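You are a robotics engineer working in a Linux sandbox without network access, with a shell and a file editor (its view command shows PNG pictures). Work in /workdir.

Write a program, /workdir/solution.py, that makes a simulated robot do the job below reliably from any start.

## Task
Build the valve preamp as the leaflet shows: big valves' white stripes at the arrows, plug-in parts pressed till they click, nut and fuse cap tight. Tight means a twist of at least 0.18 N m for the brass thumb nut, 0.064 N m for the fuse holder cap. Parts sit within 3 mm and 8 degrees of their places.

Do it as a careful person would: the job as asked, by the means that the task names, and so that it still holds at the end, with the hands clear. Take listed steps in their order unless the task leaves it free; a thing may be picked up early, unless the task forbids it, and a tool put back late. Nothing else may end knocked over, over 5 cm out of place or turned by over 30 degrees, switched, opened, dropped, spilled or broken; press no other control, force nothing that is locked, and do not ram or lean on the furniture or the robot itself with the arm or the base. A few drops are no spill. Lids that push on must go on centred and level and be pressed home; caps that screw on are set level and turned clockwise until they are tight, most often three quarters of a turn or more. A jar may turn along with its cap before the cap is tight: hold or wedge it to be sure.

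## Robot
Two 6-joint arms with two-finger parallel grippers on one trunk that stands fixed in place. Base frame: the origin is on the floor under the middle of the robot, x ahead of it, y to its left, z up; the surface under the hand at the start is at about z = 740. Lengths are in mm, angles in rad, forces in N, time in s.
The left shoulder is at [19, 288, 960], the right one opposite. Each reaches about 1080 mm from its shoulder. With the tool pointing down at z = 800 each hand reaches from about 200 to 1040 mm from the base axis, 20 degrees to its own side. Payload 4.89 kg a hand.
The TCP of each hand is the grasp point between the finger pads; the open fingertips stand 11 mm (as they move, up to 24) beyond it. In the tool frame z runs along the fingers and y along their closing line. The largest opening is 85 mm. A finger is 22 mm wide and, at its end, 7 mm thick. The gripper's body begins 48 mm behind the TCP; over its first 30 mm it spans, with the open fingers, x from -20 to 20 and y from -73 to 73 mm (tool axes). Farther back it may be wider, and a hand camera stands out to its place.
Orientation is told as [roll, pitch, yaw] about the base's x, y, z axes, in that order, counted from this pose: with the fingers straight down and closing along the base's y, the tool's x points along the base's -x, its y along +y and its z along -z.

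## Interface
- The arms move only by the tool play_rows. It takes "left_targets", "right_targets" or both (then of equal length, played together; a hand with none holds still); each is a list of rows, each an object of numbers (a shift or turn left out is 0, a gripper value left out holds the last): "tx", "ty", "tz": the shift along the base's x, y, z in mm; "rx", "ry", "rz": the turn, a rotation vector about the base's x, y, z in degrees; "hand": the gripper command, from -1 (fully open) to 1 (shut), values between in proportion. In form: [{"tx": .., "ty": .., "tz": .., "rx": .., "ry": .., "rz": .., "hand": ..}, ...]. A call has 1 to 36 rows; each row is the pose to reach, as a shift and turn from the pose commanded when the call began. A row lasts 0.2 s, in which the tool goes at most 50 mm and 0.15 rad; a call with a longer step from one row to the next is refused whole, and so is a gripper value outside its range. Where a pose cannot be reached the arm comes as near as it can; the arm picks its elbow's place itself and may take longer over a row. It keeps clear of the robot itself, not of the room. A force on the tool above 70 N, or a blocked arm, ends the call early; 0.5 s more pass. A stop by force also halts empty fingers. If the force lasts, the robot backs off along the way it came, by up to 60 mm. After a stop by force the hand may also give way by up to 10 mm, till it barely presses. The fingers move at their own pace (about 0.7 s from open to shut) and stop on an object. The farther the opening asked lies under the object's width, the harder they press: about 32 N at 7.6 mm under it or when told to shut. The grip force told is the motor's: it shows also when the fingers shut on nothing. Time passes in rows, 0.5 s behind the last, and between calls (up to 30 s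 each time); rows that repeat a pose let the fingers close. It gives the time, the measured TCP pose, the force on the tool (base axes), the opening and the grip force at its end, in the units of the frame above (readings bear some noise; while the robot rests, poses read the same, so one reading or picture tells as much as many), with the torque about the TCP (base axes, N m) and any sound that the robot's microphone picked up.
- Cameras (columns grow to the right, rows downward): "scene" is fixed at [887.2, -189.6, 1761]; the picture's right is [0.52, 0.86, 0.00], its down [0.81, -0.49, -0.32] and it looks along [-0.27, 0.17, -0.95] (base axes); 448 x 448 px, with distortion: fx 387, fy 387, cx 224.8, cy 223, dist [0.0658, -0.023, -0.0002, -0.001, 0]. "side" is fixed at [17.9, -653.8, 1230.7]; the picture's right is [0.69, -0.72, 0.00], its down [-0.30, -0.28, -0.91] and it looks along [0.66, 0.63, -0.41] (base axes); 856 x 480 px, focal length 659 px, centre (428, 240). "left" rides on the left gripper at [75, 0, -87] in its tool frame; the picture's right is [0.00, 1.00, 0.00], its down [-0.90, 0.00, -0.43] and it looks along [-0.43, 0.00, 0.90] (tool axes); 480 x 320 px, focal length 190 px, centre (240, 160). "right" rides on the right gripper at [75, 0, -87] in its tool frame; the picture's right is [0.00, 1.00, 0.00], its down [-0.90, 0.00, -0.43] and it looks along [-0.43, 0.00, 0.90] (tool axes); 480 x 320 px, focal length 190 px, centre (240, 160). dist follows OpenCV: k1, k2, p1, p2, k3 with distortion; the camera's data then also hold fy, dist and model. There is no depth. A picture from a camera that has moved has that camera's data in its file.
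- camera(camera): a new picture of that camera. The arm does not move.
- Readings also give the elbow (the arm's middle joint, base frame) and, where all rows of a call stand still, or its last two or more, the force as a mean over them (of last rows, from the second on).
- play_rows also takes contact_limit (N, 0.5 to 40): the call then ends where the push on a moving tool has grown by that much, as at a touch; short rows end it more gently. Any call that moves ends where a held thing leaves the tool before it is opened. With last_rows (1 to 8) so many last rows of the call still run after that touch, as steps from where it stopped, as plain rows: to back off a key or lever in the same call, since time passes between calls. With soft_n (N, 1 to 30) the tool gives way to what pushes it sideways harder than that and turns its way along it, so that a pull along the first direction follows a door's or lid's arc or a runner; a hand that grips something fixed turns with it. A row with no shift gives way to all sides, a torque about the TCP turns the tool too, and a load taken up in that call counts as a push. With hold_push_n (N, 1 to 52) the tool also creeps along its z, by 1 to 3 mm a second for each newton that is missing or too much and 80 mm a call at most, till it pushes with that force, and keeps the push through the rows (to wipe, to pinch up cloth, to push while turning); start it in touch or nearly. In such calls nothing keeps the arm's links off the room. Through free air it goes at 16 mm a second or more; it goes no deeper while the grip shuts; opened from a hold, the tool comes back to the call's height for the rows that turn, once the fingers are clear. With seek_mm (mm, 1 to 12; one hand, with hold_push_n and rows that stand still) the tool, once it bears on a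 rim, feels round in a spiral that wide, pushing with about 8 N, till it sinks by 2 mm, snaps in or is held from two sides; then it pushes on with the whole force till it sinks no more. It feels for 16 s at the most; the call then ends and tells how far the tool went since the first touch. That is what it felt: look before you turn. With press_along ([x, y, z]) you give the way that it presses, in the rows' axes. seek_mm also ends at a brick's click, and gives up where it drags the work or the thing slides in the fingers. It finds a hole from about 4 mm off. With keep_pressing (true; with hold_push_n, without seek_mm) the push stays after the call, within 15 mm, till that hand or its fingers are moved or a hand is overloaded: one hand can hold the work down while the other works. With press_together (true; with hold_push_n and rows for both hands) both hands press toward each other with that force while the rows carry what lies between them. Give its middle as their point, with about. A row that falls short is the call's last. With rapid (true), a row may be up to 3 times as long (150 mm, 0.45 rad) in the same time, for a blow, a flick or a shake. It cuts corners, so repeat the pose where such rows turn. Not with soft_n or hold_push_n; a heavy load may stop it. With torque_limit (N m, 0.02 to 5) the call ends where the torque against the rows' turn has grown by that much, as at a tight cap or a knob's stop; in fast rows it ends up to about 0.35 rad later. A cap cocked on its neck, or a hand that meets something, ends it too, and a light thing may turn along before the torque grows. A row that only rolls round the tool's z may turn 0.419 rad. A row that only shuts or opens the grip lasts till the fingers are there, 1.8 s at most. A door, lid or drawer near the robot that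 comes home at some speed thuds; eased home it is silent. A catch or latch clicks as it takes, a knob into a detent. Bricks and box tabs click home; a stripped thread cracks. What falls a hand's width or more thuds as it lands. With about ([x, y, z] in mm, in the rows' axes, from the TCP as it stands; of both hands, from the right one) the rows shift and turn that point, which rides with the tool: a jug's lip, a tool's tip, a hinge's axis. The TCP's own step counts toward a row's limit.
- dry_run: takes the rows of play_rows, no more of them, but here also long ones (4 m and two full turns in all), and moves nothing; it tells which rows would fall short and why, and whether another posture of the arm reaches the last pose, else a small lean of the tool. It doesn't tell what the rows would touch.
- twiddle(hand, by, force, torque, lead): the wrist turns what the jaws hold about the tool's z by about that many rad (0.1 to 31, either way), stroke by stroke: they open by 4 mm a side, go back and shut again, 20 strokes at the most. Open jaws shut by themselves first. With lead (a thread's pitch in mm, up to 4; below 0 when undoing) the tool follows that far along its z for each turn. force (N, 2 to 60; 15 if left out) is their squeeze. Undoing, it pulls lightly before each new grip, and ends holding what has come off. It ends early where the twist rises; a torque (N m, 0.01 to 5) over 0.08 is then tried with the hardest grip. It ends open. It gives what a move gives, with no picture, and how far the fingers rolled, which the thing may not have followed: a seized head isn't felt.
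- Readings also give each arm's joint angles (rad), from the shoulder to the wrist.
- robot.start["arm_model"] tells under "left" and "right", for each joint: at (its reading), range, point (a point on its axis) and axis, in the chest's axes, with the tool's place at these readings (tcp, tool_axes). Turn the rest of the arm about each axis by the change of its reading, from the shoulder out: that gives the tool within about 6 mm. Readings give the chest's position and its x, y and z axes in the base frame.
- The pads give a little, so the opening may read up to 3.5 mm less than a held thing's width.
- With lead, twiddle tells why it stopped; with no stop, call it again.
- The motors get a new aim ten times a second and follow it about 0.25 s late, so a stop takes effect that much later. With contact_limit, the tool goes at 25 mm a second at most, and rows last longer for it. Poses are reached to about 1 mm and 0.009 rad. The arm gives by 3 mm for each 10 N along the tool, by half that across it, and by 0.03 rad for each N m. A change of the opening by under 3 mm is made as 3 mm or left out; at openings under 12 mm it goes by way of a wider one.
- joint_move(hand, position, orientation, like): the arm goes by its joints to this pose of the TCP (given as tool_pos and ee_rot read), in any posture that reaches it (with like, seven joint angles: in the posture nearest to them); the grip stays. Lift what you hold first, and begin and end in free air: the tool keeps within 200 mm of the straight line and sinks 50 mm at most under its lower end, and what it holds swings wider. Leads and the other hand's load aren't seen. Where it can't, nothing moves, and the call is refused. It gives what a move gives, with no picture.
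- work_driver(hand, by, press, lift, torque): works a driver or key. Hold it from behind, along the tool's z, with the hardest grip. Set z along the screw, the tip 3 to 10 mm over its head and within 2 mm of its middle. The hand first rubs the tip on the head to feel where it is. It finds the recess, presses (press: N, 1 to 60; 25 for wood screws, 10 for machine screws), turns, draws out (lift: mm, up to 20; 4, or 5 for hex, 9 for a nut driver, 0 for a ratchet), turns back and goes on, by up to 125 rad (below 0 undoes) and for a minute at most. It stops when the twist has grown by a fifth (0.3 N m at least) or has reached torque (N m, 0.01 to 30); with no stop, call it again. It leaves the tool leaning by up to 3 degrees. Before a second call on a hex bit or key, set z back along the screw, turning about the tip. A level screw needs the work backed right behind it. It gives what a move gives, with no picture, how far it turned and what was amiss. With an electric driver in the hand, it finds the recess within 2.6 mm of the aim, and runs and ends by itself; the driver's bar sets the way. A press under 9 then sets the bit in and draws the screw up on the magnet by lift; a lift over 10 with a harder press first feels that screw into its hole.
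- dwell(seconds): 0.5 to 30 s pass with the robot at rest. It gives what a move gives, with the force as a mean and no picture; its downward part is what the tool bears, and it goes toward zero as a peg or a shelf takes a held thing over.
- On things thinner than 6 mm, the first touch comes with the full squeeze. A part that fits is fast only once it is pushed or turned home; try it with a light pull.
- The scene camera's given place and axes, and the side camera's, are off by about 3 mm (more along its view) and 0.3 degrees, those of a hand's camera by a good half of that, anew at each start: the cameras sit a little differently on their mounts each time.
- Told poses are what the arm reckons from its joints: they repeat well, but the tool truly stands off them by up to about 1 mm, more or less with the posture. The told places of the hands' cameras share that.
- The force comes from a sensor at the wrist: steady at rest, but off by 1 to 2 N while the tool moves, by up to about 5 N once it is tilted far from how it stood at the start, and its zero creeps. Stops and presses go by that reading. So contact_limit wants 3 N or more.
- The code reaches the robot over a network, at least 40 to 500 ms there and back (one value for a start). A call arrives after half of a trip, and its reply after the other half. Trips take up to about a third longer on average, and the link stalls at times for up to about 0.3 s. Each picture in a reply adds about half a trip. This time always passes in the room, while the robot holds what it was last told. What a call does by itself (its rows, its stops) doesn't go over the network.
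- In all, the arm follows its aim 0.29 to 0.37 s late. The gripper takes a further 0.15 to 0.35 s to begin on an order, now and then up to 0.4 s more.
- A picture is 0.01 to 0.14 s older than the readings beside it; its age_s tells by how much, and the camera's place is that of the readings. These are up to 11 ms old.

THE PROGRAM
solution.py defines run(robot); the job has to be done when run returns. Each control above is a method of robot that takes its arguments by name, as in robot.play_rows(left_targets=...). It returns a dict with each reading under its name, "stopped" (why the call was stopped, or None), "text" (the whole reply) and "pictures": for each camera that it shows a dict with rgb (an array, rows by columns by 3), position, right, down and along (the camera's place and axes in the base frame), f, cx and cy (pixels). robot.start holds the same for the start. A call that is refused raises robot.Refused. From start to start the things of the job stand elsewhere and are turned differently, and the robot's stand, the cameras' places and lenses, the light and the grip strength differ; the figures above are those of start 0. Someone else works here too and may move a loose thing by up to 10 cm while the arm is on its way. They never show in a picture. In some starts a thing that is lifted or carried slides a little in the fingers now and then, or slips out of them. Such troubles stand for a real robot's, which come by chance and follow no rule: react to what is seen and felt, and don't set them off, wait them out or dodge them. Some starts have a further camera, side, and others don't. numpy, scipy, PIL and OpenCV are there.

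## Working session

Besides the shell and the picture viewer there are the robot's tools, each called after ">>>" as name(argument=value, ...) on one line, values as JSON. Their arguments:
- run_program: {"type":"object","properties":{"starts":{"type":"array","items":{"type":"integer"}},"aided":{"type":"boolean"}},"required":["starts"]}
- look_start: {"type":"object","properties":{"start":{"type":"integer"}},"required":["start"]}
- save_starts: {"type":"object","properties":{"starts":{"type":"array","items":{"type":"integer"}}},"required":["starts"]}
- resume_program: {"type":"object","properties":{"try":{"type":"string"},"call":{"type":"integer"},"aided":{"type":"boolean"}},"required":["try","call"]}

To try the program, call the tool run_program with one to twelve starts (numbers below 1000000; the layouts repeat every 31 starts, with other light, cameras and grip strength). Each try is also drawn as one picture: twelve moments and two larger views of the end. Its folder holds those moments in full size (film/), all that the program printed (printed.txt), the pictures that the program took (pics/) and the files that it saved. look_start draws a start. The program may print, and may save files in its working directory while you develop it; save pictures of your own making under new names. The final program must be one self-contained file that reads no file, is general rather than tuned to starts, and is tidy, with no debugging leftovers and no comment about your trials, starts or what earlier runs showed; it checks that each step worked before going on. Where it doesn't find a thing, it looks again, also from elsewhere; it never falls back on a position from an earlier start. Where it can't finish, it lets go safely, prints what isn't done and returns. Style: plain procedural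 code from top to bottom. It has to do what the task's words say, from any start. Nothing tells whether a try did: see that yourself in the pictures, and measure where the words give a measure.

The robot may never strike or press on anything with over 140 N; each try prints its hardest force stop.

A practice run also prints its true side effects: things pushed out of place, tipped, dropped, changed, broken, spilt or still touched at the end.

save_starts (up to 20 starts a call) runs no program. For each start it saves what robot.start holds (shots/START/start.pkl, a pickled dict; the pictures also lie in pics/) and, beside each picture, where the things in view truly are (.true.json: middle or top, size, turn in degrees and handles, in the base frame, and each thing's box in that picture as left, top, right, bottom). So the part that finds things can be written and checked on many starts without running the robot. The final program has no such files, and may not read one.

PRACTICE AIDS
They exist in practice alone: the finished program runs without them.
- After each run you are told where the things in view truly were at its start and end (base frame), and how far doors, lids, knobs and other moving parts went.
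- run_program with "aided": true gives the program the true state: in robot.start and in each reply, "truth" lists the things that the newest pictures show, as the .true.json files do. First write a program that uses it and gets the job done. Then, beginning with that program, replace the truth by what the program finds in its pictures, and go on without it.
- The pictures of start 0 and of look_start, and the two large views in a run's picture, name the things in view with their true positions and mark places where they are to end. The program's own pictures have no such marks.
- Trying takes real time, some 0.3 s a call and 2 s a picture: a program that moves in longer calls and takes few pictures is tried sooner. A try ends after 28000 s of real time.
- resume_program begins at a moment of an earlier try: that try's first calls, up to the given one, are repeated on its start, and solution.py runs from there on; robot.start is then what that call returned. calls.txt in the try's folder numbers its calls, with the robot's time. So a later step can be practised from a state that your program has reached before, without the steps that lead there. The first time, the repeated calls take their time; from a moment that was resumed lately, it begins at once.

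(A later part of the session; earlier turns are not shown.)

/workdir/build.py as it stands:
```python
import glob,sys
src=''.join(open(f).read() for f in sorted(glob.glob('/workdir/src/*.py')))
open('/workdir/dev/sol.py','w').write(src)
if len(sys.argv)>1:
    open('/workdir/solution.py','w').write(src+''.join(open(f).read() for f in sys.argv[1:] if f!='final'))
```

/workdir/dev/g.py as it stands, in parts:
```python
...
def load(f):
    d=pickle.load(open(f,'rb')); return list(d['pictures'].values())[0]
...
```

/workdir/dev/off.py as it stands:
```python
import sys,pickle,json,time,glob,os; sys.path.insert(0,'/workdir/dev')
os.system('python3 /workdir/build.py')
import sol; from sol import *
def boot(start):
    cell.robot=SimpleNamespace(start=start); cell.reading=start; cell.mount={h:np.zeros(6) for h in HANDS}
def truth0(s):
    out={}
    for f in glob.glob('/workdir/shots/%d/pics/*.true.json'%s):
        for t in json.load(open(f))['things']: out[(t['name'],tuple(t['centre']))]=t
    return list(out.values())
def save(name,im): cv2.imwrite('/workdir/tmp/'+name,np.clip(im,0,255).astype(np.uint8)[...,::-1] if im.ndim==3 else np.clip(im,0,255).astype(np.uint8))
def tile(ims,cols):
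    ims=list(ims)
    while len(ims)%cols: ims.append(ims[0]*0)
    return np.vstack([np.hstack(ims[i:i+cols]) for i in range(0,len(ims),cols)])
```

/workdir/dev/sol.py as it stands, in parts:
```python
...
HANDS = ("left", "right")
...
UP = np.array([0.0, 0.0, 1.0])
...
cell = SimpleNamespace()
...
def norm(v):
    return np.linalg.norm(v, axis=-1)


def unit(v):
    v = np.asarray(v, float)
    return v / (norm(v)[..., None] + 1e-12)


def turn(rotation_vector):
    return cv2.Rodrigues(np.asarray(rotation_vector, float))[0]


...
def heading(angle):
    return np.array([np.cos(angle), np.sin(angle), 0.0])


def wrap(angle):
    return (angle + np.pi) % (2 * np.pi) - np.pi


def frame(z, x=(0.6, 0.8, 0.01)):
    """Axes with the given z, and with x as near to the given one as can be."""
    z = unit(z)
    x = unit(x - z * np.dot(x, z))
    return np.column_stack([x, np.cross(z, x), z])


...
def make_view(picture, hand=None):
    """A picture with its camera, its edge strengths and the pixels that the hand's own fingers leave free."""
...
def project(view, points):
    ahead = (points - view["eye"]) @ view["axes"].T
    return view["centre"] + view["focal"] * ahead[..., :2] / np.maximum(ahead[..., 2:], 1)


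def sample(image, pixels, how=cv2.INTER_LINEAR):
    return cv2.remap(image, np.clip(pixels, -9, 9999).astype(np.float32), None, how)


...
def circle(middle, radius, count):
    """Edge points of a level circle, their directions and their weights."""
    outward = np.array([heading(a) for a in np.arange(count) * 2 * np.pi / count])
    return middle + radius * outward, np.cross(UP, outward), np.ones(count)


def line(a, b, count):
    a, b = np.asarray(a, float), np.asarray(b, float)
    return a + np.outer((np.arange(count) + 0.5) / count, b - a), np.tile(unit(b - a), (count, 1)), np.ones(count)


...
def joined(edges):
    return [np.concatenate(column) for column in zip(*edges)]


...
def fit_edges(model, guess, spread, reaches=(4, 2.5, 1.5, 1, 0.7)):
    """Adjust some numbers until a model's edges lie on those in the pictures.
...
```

View /workdir/tmp/z.png

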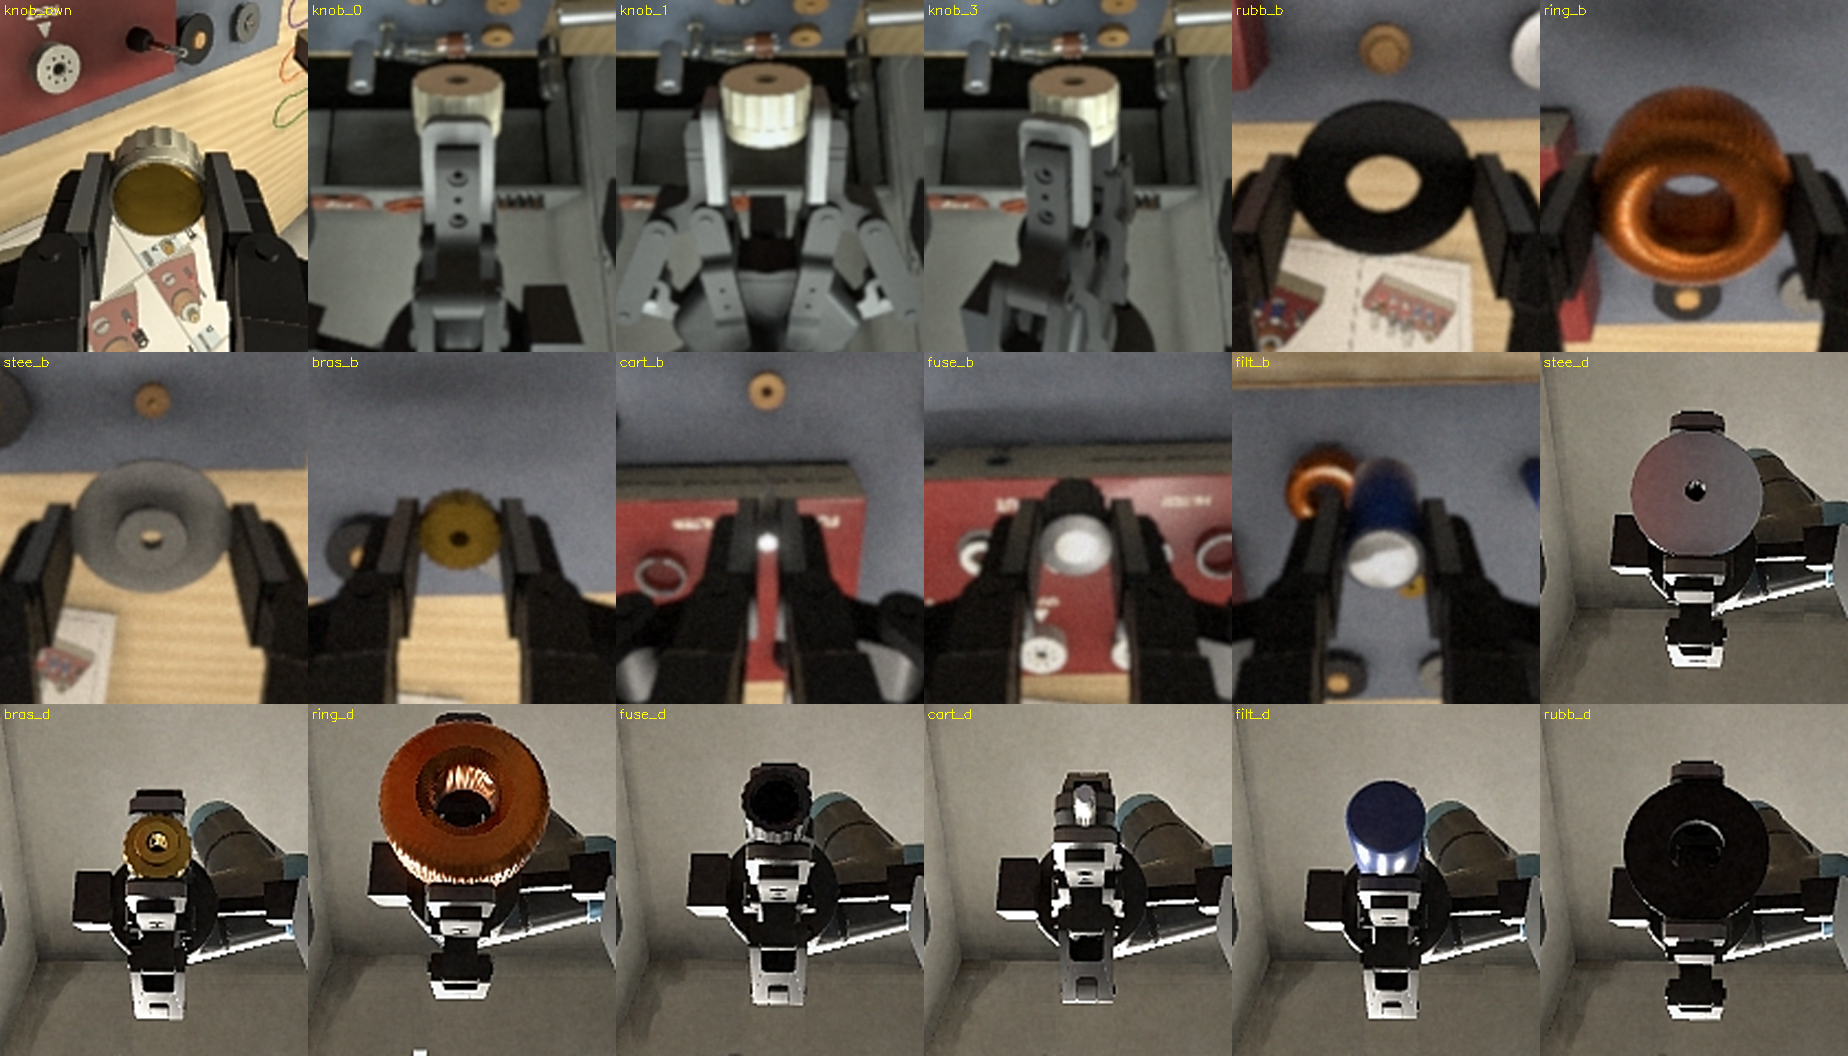

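```bash
cd /workdir; cat > src/40_parts.py <<'E'


# ---------------------------------------------------------------- the parts

# Each part is round about its axis. Sections from its foot up: heights, radii, colour,
# and how plainly the lower rim, the sides and the upper rim show as edges.
SECTIONS = dict(
    pad=[(0, 4, 28, 28, "black", 1, 0, 1)],
    transformer=[(0, 7, 24, 29, "copper", 0.5, 1, 0), (7, 23, 29, 29, "copper", 0.5, 1, 0.3), (23, 30, 29, 24, "copper", 0, 1, 0.5)],
    disc=[(0, 3, 25, 25, "steel", 0.5, 0, 1), (3, 6, 11, 11, "steel", 0, 0, 0.5)],
    nut=[(0, 5, 7.5, 7.5, "brass", 0, 0, 0), (5, 13, 12.7, 12.7, "brass", 1, 1, 1)],
    fuse=[(0, 6, 3.1, 3.1, "steel", 1, 1, 1), (6, 26, 3, 3, "glass", 0, 0.5, 0), (26, 32, 3.1, 3.1, "steel", 1, 1, 3)],
    cap=[(0, 23, 11.3, 11.3, "black", 1, 1, 1), (23, 24, 7.5, 7.5, "steel", 0, 0, 1)],
    rectifier=[(0, 11, 9, 9, "glass", 0, 0, 0), (11, 32, 15.4, 15.4, "brown", 1, 2, 1), (32, 68, 14.5, 21, "glass", 0, 0.7, 0),
               (68, 85, 21, 14, "glass", 0, 0.7, 0), (85, 104, 14, 11, "glass", 0, 1, 0.7)],
    output=[(0, 11, 9, 9, "glass", 0, 0, 0), (11, 32, 15.4, 15.4, "black", 1, 2, 1), (32, 84, 14.2, 14.2, "glass", 0, 1, 0.5),
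            (84, 90, 14.2, 9, "glass", 0, 1, 0.5)],
    capacitor=[(0, 43, 12.4, 12.4, "blue", 1, 1, 0.5), (43, 44, 10.5, 10.5, "steel", 0, 0, 1)],
    small=[(0, 6, 6, 6, "glass", 0, 0, 0), (6, 48, 10.4, 10.4, "glass", 0.5, 1, 0.5), (48, 56, 10.4, 4, "glass", 0, 1, 0.5)],
    shield=[(0, 62, 14.4, 14.4, "steel", 1, 1, 1)],
    knob=[(0, 18, 15, 15, "cream", 1, 1, 0.7), (18, 19, 13, 13, "brass", 0, 0, 1)])
HOLES = dict(pad=11, transformer=12, disc=3.7, nut=2.8, shield=6)
LENGTH = {kind: sections[-1][1] for kind, sections in SECTIONS.items()}
RADIUS = {kind: max(max(section[2:4]) for section in sections) for kind, sections in SECTIONS.items()}


def make_part(kind, middle, axis):
    return SimpleNamespace(kind=kind, middle=np.array(middle, float), axis=unit(axis), fitted=False)


def along_part(part, height):
    """The point of a part's axis at this height over its foot."""
    return part.middle + (height - LENGTH[part.kind] / 2) * part.axis


def radius_at(kind, height):
    return max([r0 + (r1 - r0) * (height - h0) / (h1 - h0) for h0, h1, r0, r1, *_ in SECTIONS[kind] if h0 <= height <= h1] + [0])


def outline(part, eye):
    """The edges that a part shows to a camera: points, directions and weights."""
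    foot, axis = along_part(part, 0), part.axis
    eye_height = (eye - foot) @ axis
    near, sideways, _ = frame(axis, eye - foot + 1e-3).T
    distance = (eye - foot) @ near + 1e-6
    angles = (np.arange(16) + 0.5) * np.pi / 8
    outward = np.outer(np.cos(angles), near) + np.outer(np.sin(angles), sideways)
    around, length, edges = np.cross(axis, outward), LENGTH[part.kind], []
    for h0, h1, r0, r1, _, lower, sides, upper in SECTIONS[part.kind]:
        horizon = (r0 + (r1 - r0) / (h1 - h0) * (eye_height - h0)) / distance
        for height, radius, weight, end_on in ((h0, r0, lower, eye_height < h0 < 8), (h1, r1, upper, eye_height > h1 > length - 8)):
            if weight:
                shown = end_on | (np.cos(angles) > horizon)
                edges.append((foot + height * axis + radius * outward, around, weight * radius / 10 * shown))
        if sides and abs(horizon) < 1:
            for sign in (-1, 1):
                out = horizon * near + sign * np.sqrt(1 - horizon ** 2) * sideways
                points, directions, weights = line(foot + h0 * axis + r0 * out, foot + h1 * axis + r1 * out, 2 + int(h1 - h0) // 8)
                foreshortening = distance / np.hypot(distance, eye_height - (h0 + h1) / 2)
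                edges.append((points, directions, weights * sides * (h1 - h0) / 4 / len(points) * foreshortening))
    if part.kind in HOLES and eye_height > length:
        edges.append((foot + length * axis + HOLES[part.kind] * outward, around, np.full(16, HOLES[part.kind] / 10)))
    points, directions, weights = joined(edges)
    return points[weights > 0], directions[weights > 0], weights[weights > 0]


def views_of(point, views, count):
    """The nearest views that have this point in the picture."""
    showing = [view for view in views if sample(view["free"], project(view, point)[None, None])[0, 0] > 0.5]
    return sorted(showing, key=lambda view: norm(view["eye"] - point))[:count]


def refine(part, views, spread, lean, reaches=(2.5, 1.5, 1, 0.7)):
    """The part shifted and tilted so that its outline fits the pictures, and the share of its edges that were found."""
    outlines = [outline(part, view["eye"]) for view in views]
    tilts = frame(part.axis)[:, :2]

    def model(x):
        rot = turn(tilts @ x[3:])
        return [(view, (points - part.middle) @ rot.T + part.middle + x[:3], directions @ rot.T, weights)
                for view, (points, directions, weights) in zip(views, outlines)]
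    x, found = fit_edges(model, np.zeros(5), np.r_[spread, lean, lean], reaches)
    return make_part(part.kind, part.middle + x[:3], turn(tilts @ x[3:]) @ part.axis), found
E
cat >> dev/off.py <<'E'
NAMES={'rubber transformer pad':'pad','ring transformer':'transformer','steel clamp disc':'disc','brass thumb nut':'nut','cartridge fuse':'fuse','fuse holder cap':'cap','rectifier valve':'rectifier','output valve':'output','filter capacitor':'capacitor','small input valve':'small','valve shield':'shield','large gain knob':'knob'}
def sdirs(): return sorted([d for d in glob.glob('/workdir/runs/*') if os.path.exists(d+'/bench.pkl')],key=lambda d:int(d.split('start')[-1]))
def load_view(f):
    d=pickle.load(open(f,'rb')); cell.reading=d['read']; h=list(d['pictures'])[0]; v=make_view(d['pictures'][h],h); v['truth']=d['truth']; return v
def load_run(d):
    boot(pickle.load(open(d+'/start.pkl','rb'))); b=pickle.load(open(d+'/bench.pkl','rb')); cell.mount=b['mount']; cell.chassis=b['chassis']; cell.mat=b['mat']
    return [load_view(f) for f in sorted(glob.glob(d+'/v*.pkl'))[:42]]
def raw_truth(V):
    out=[]
    for v in V:
        for t in v['truth'] or []:
            if t['name'] in NAMES:
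                out=[o for o in out if not(o['name']==t['name'] and norm(np.subtract(o['centre'],t['centre']))<15)]+[t]
    return out
def crop(v,p,parts=(),size=130,px=200,colours=None):
    c=project(v,p); s=px/(size*v['focal']/((p-v['eye'])@v['axes'][2])); M=np.array([[s,0,px/2-s*c[0]],[0,s,px/2-s*c[1]]])
    im=cv2.warpAffine(v['image'].astype(np.float32),M,(px,px),flags=cv2.INTER_CUBIC); im=(np.clip(im,0,255)/255)**.75*255
    for k,q in enumerate(parts):
        for u in (project(v,outline(q,v['eye'])[0])-c)*s+px/2: cv2.circle(im,(int(round(u[0])),int(round(u[1]))),1,(colours or [(0,255,0)]*99)[k],-1)
    return im
E
cat > dev/gt.py <<'E'
from off import *
for d in sdirs():
    if os.path.exists(d+'/gt.pkl') and len(sys.argv)<2: continue
    V=load_run(d); G=[]; txt=''
    for t in raw_truth(V):
        k=NAMES[t['name']]; c=np.array(t['centre']); W=views_of(c,V,10); tl=np.radians(t['tilt'])
        if t['tilt']<3: p=make_part(k,c,UP); q,f=refine(p,W,[1.5,1.5,1.5],.003)
        else:
            R=[refine(make_part(k,c,heading(a)*np.sin(tl)+UP*np.cos(tl)),W,[.3,.3,.3],.1,(3,2,1)) for a in np.arange(0,6.28,.2618)]
            p=max(R,key=lambda r:r[1])[0]; p.middle=c; q,f=refine(p,W,[1.5,1.5,1.5],.02)
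        p.tilt=t['tilt']; p.found=f; p.fit=q; p.yaw=t['yaw']; G.append(p)
        if t['tilt']>=3: txt+=' %s(t%d/%d,dy%d,f%.2f)'%(k[:4],t['tilt'],np.degrees(np.arccos(p.axis[2])),np.degrees(wrap(np.arctan2(p.axis[1],p.axis[0])-np.radians(t['yaw']))),f)
    pickle.dump(G,open(d+'/gt.pkl','wb')); print(d[-2:],len(G),txt)
E
time python3 dev/gt.py 1
cat > dev/t4.py <<'E'
from off import *
import collections
E=collections.defaultdict(list)
for d in sdirs():
    for p in pickle.load(open(d+'/gt.pkl','rb')): E[p.kind,p.tilt>40].append(np.r_[p.fit.middle-p.middle,(p.fit.middle-p.middle)@p.axis,p.found])
for k in sorted(E): e=np.array(E[k]); print(k,len(e),'mean',e.mean(0).round(2),'sd',e.std(0).round(2),'minf',e[:,4].min().round(2))
E
python3 dev/t4.py
```

```text
62 15  rect(t84/83,dy-85,f0.40) outp(t91/91,dy88,f0.36) outp(t91/90,dy-90,f0.42) smal(t90/91,dy90,f0.30)
63 15  tran(t15/10,dy-107,f0.39) rect(t77/75,dy-128,f0.39) outp(t91/92,dy-89,f0.37) outp(t90/89,dy-90,f0.32) capa(t90/87,dy-90,f0.51)
64 15  rect(t85/84,dy-88,f0.34) outp(t92/91,dy-90,f0.32) outp(t91/91,dy-89,f0.39) smal(t90/92,dy90,f0.34)
65 15  tran(t18/13,dy-137,f0.42) rect(t85/83,dy94,f0.40) outp(t91/90,dy-89,f0.39) shie(t90/88,dy-89,f0.46) cap(t88/81,dy-86,f0.51)
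66 15  tran(t15/5,dy-169,f0.46) rect(t84/83,dy-89,f0.39) outp(t91/91,dy-85,f0.40) outp(t91/91,dy-89,f0.45) capa(t90/87,dy-89,f0.58)
67 15  rect(t84/83,dy-90,f0.37) outp(t91/92,dy-88,f0.36) shie(t90/88,dy90,f0.46) shie(t90/87,dy-88,f0.40)
68 15  rect(t97/97,dy112,f0.34) outp(t91/92,dy-88,f0.31) outp(t94/95,dy-90,f0.39)
69 15  rect(t84/82,dy92,f0.40) outp(t91/91,dy-90,f0.43) cap(t88/81,dy-96,f0.39)
70 15  rect(t84/84,dy-90,f0.43) outp(t91/90,dy-90,f0.38) outp(t91/92,dy-91,f0.39) capa(t90/92,dy-90,f0.53) cap(t88/80,dy-89,f0.45)
71 15  outp(t91/92,dy89,f0.43) outp(t90/89,dy-91,f0.40)
72 15  tran(t18/13,dy-85,f0.40) rect(t85/85,dy-88,f0.37) outp(t102/103,dy97,f0.43)
75 15  rect(t85/84,dy84,f0.45) outp(t91/92,dy92,f0.43)
77 15  outp(t91/91,dy-90,f0.44) cap(t88/81,dy92,f0.48)
80 15  tran(t15/7,dy73,f0.41) rect(t84/83,dy-90,f0.35) outp(t91/92,dy-87,f0.27) outp(t91/89,dy-90,f0.36) capa(t90/87,dy90,f0.57)
81 15  outp(t91/94,dy89,f0.29) outp(t91/91,dy-89,f0.32) smal(t90/90,dy-90,f0.28) shie(t90/90,dy-90,f0.36)
85 15  outp(t91/92,dy-88,f0.40)
('cap', False) 12 mean [-0.11 -0.07 -0.51 -0.51  0.54] sd [0.51 0.55 0.56 0.56 0.04] minf 0.45
('cap', True) 4 mean [-0.46 -0.99 -1.09  0.21  0.46] sd [0.46 0.7  0.44 0.32 0.05] minf 0.39
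('capacitor', False) 28 mean [-0.23  0.06 -0.17 -0.17  0.5 ] sd [0.57 0.81 0.69 0.69 0.06] minf 0.4
('capacitor', True) 4 mean [ 0.16  0.31 -1.25  0.1   0.55] sd [0.57 0.41 0.61 0.54 0.03] minf 0.51
('disc', False) 16 mean [-0.12  0.23 -2.34 -2.34  0.54] sd [0.55 0.46 0.66 0.66 0.03] minf 0.48
('fuse', False) 16 mean [-0.18  0.01 -1.12 -1.12  0.37] sd [0.47 0.48 0.57 0.57 0.05] minf 0.26
('nut', False) 16 mean [-0.35  0.06 -1.17 -1.17  0.68] sd [0.46 0.59 0.54 0.54 0.03] minf 0.61
('output', False) 7 mean [ 0.37 -0.32 -0.34 -0.34  0.42] sd [0.67 0.68 0.67 0.67 0.04] minf 0.36
('output', True) 25 mean [-0.17 -0.18 -1.98  0.99  0.38] sd [1.09 0.99 0.73 0.78 0.05] minf 0.27
('pad', False) 16 mean [ 0.02  0.29 -1.86 -1.86  0.56] sd [0.43 0.44 0.53 0.53 0.04] minf 0.49
('rectifier', False) 4 mean [ 0.09 -0.07 -0.07 -0.07  0.4 ] sd [0.89 0.53 0.28 0.28 0.02] minf 0.37
('rectifier', True) 12 mean [ 0.47 -0.2  -1.32  1.14  0.39] sd [1.06 1.42 0.72 0.81 0.03] minf 0.34
('shield', False) 28 mean [ 0.23 -0.53 -0.84 -0.84  0.5 ] sd [0.89 0.59 0.54 0.54 0.05] minf 0.4
('shield', True) 4 mean [ 0.25 -0.18 -1.16  0.75  0.42] sd [0.88 0.39 0.56 0.32 0.05] minf 0.36
('small', False) 29 mean [ 0.3  -0.4  -1.97 -1.97  0.38] sd [0.76 0.64 0.61 0.61 0.04] minf 0.28
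('small', True) 3 mean [ 1.15  0.65 -0.45 -2.23  0.31] sd [0.95 1.91 0.22 0.49 0.03] minf 0.28
('transformer', False) 16 mean [-0.31 -0.22 -1.32 -1.28  0.4 ] sd [0.44 0.66 0.93 0.91 0.03] minf 0.35
real	0m41.208s
user	0m40.112s
sys	0m0.737s
```

```bash
cd /workdir; cat > dev/t5.py <<'E'
from off import *
print(np.mean([np.r_[pickle.load(open(d+'/bench.pkl','rb'))['chassis'][2],pickle.load(open(d+'/bench.pkl','rb'))['mount'][h]] for d in sdirs() for h in HANDS],0).round(4))
print(np.std([np.r_[pickle.load(open(d+'/bench.pkl','rb'))['chassis'][2],pickle.load(open(d+'/bench.pkl','rb'))['mount'][h]] for d in sdirs() for h in HANDS],0).round(4))
d=[d for d in sdirs() if d.endswith(sys.argv[1])][0]; V=load_run(d); ims=[]
for p in pickle.load(open(d+'/gt.pkl','rb')):
    W=views_of(p.middle,V,9)
    for v in (W[1],W[-1]):
        size=max(LENGTH[p.kind],2*RADIUS[p.kind])*1.25+10
        ims+=[crop(v,p.middle,[],size,160),crop(v,p.middle,[p.fit],size,160)]
save('z.png',tile(ims,12))
E
python3 dev/t5.py 62
```

```text
[ 7.973412e+02  6.090000e-02 -7.127000e-01  1.017000e+00  1.000000e-04
 -1.000000e-04 -0.000000e+00]
[4.502e-01 9.473e-01 8.826e-01 2.108e+00 1.800e-03 1.200e-03 8.000e-04]
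```

View /workdir/tmp/z.png

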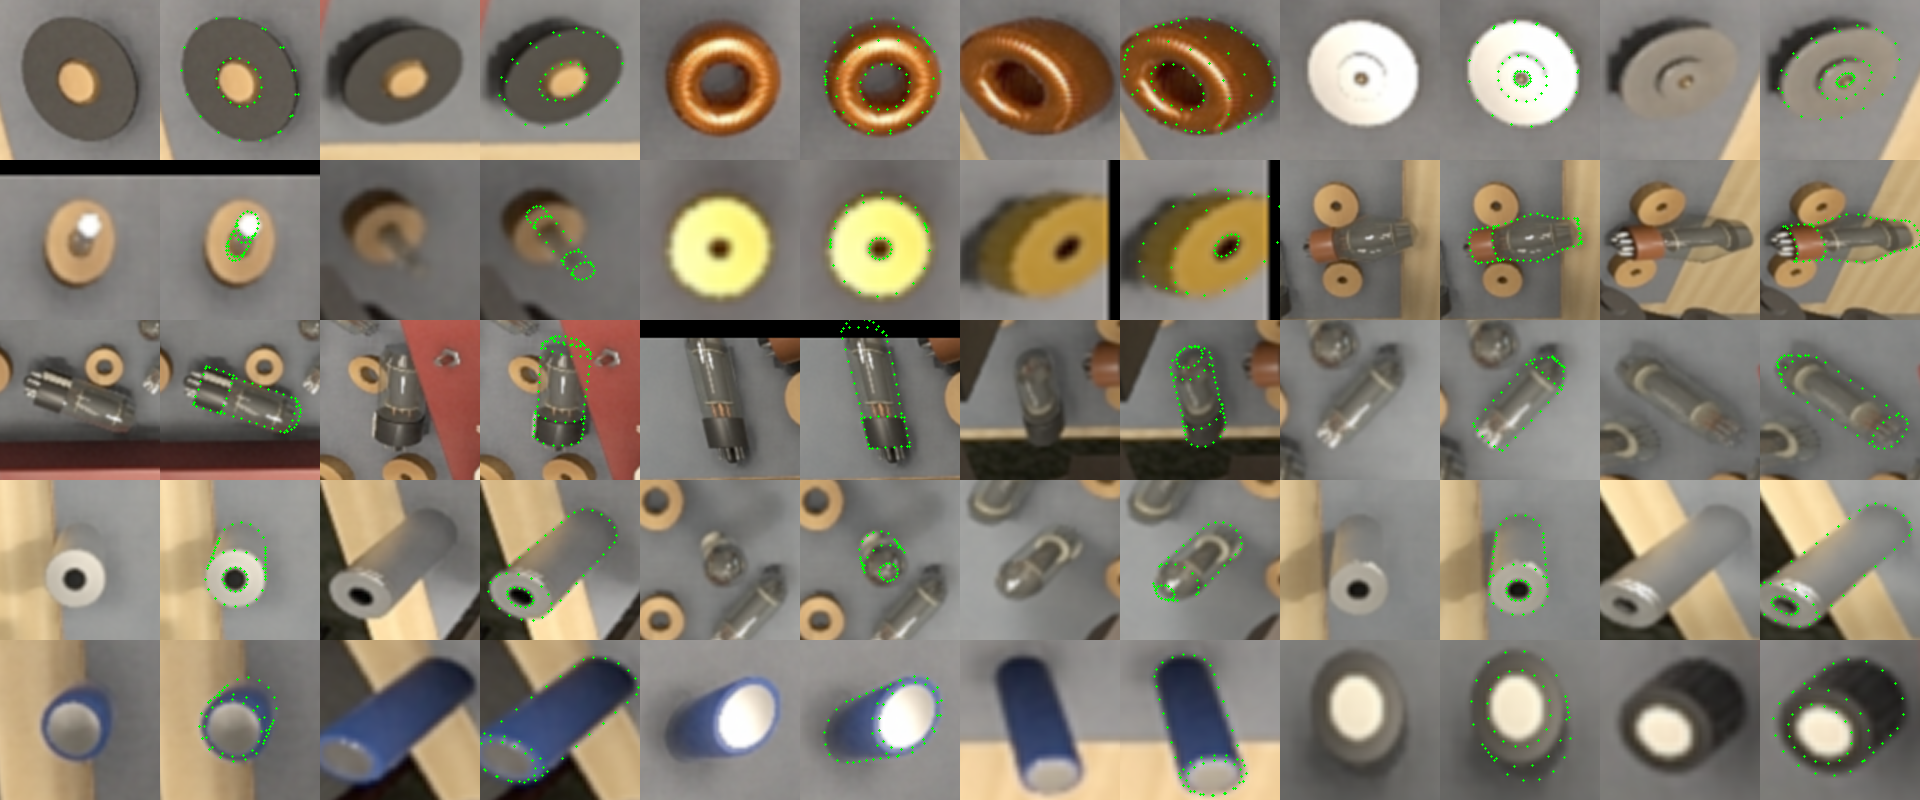

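```bash
cd /workdir; ls; ls src dev; wc -l src/*.py dev/*.py
```

```text
build.py
dev
pics
runs
shots
showlog.sh
solution.py
src
start0
tmp
zoom.py
dev:
cal1.py
cal2.py
g.py
gt.py
hook.py
off.py
sheet.py
sol.py
t1.py
t2.py
t3.py
t4.py
t5.py
vis.py
x1.py
x2.py
x3.py
x4.py
x5.py
x6.py
x7.py
xc.py
xlib.py

src:
10_base.py
20_pictures.py
30_bench.py
40_parts.py
  203 src/10_base.py
  115 src/20_pictures.py
  116 src/30_bench.py
   83 src/40_parts.py
   28 dev/cal1.py
   10 dev/cal2.py
   19 dev/g.py
   13 dev/gt.py
   24 dev/hook.py
   35 dev/off.py
    9 dev/sheet.py
  517 dev/sol.py
   32 dev/t1.py
    7 dev/t2.py
   17 dev/t3.py
    6 dev/t4.py
   10 dev/t5.py
   67 dev/vis.py
   17 dev/x1.py
   14 dev/x2.py
   25 dev/x3.py
   28 dev/x4.py
   64 dev/x5.py
   48 dev/x6.py
   14 dev/x7.py
   36 dev/xc.py
   88 dev/xlib.py
 1645 total
```

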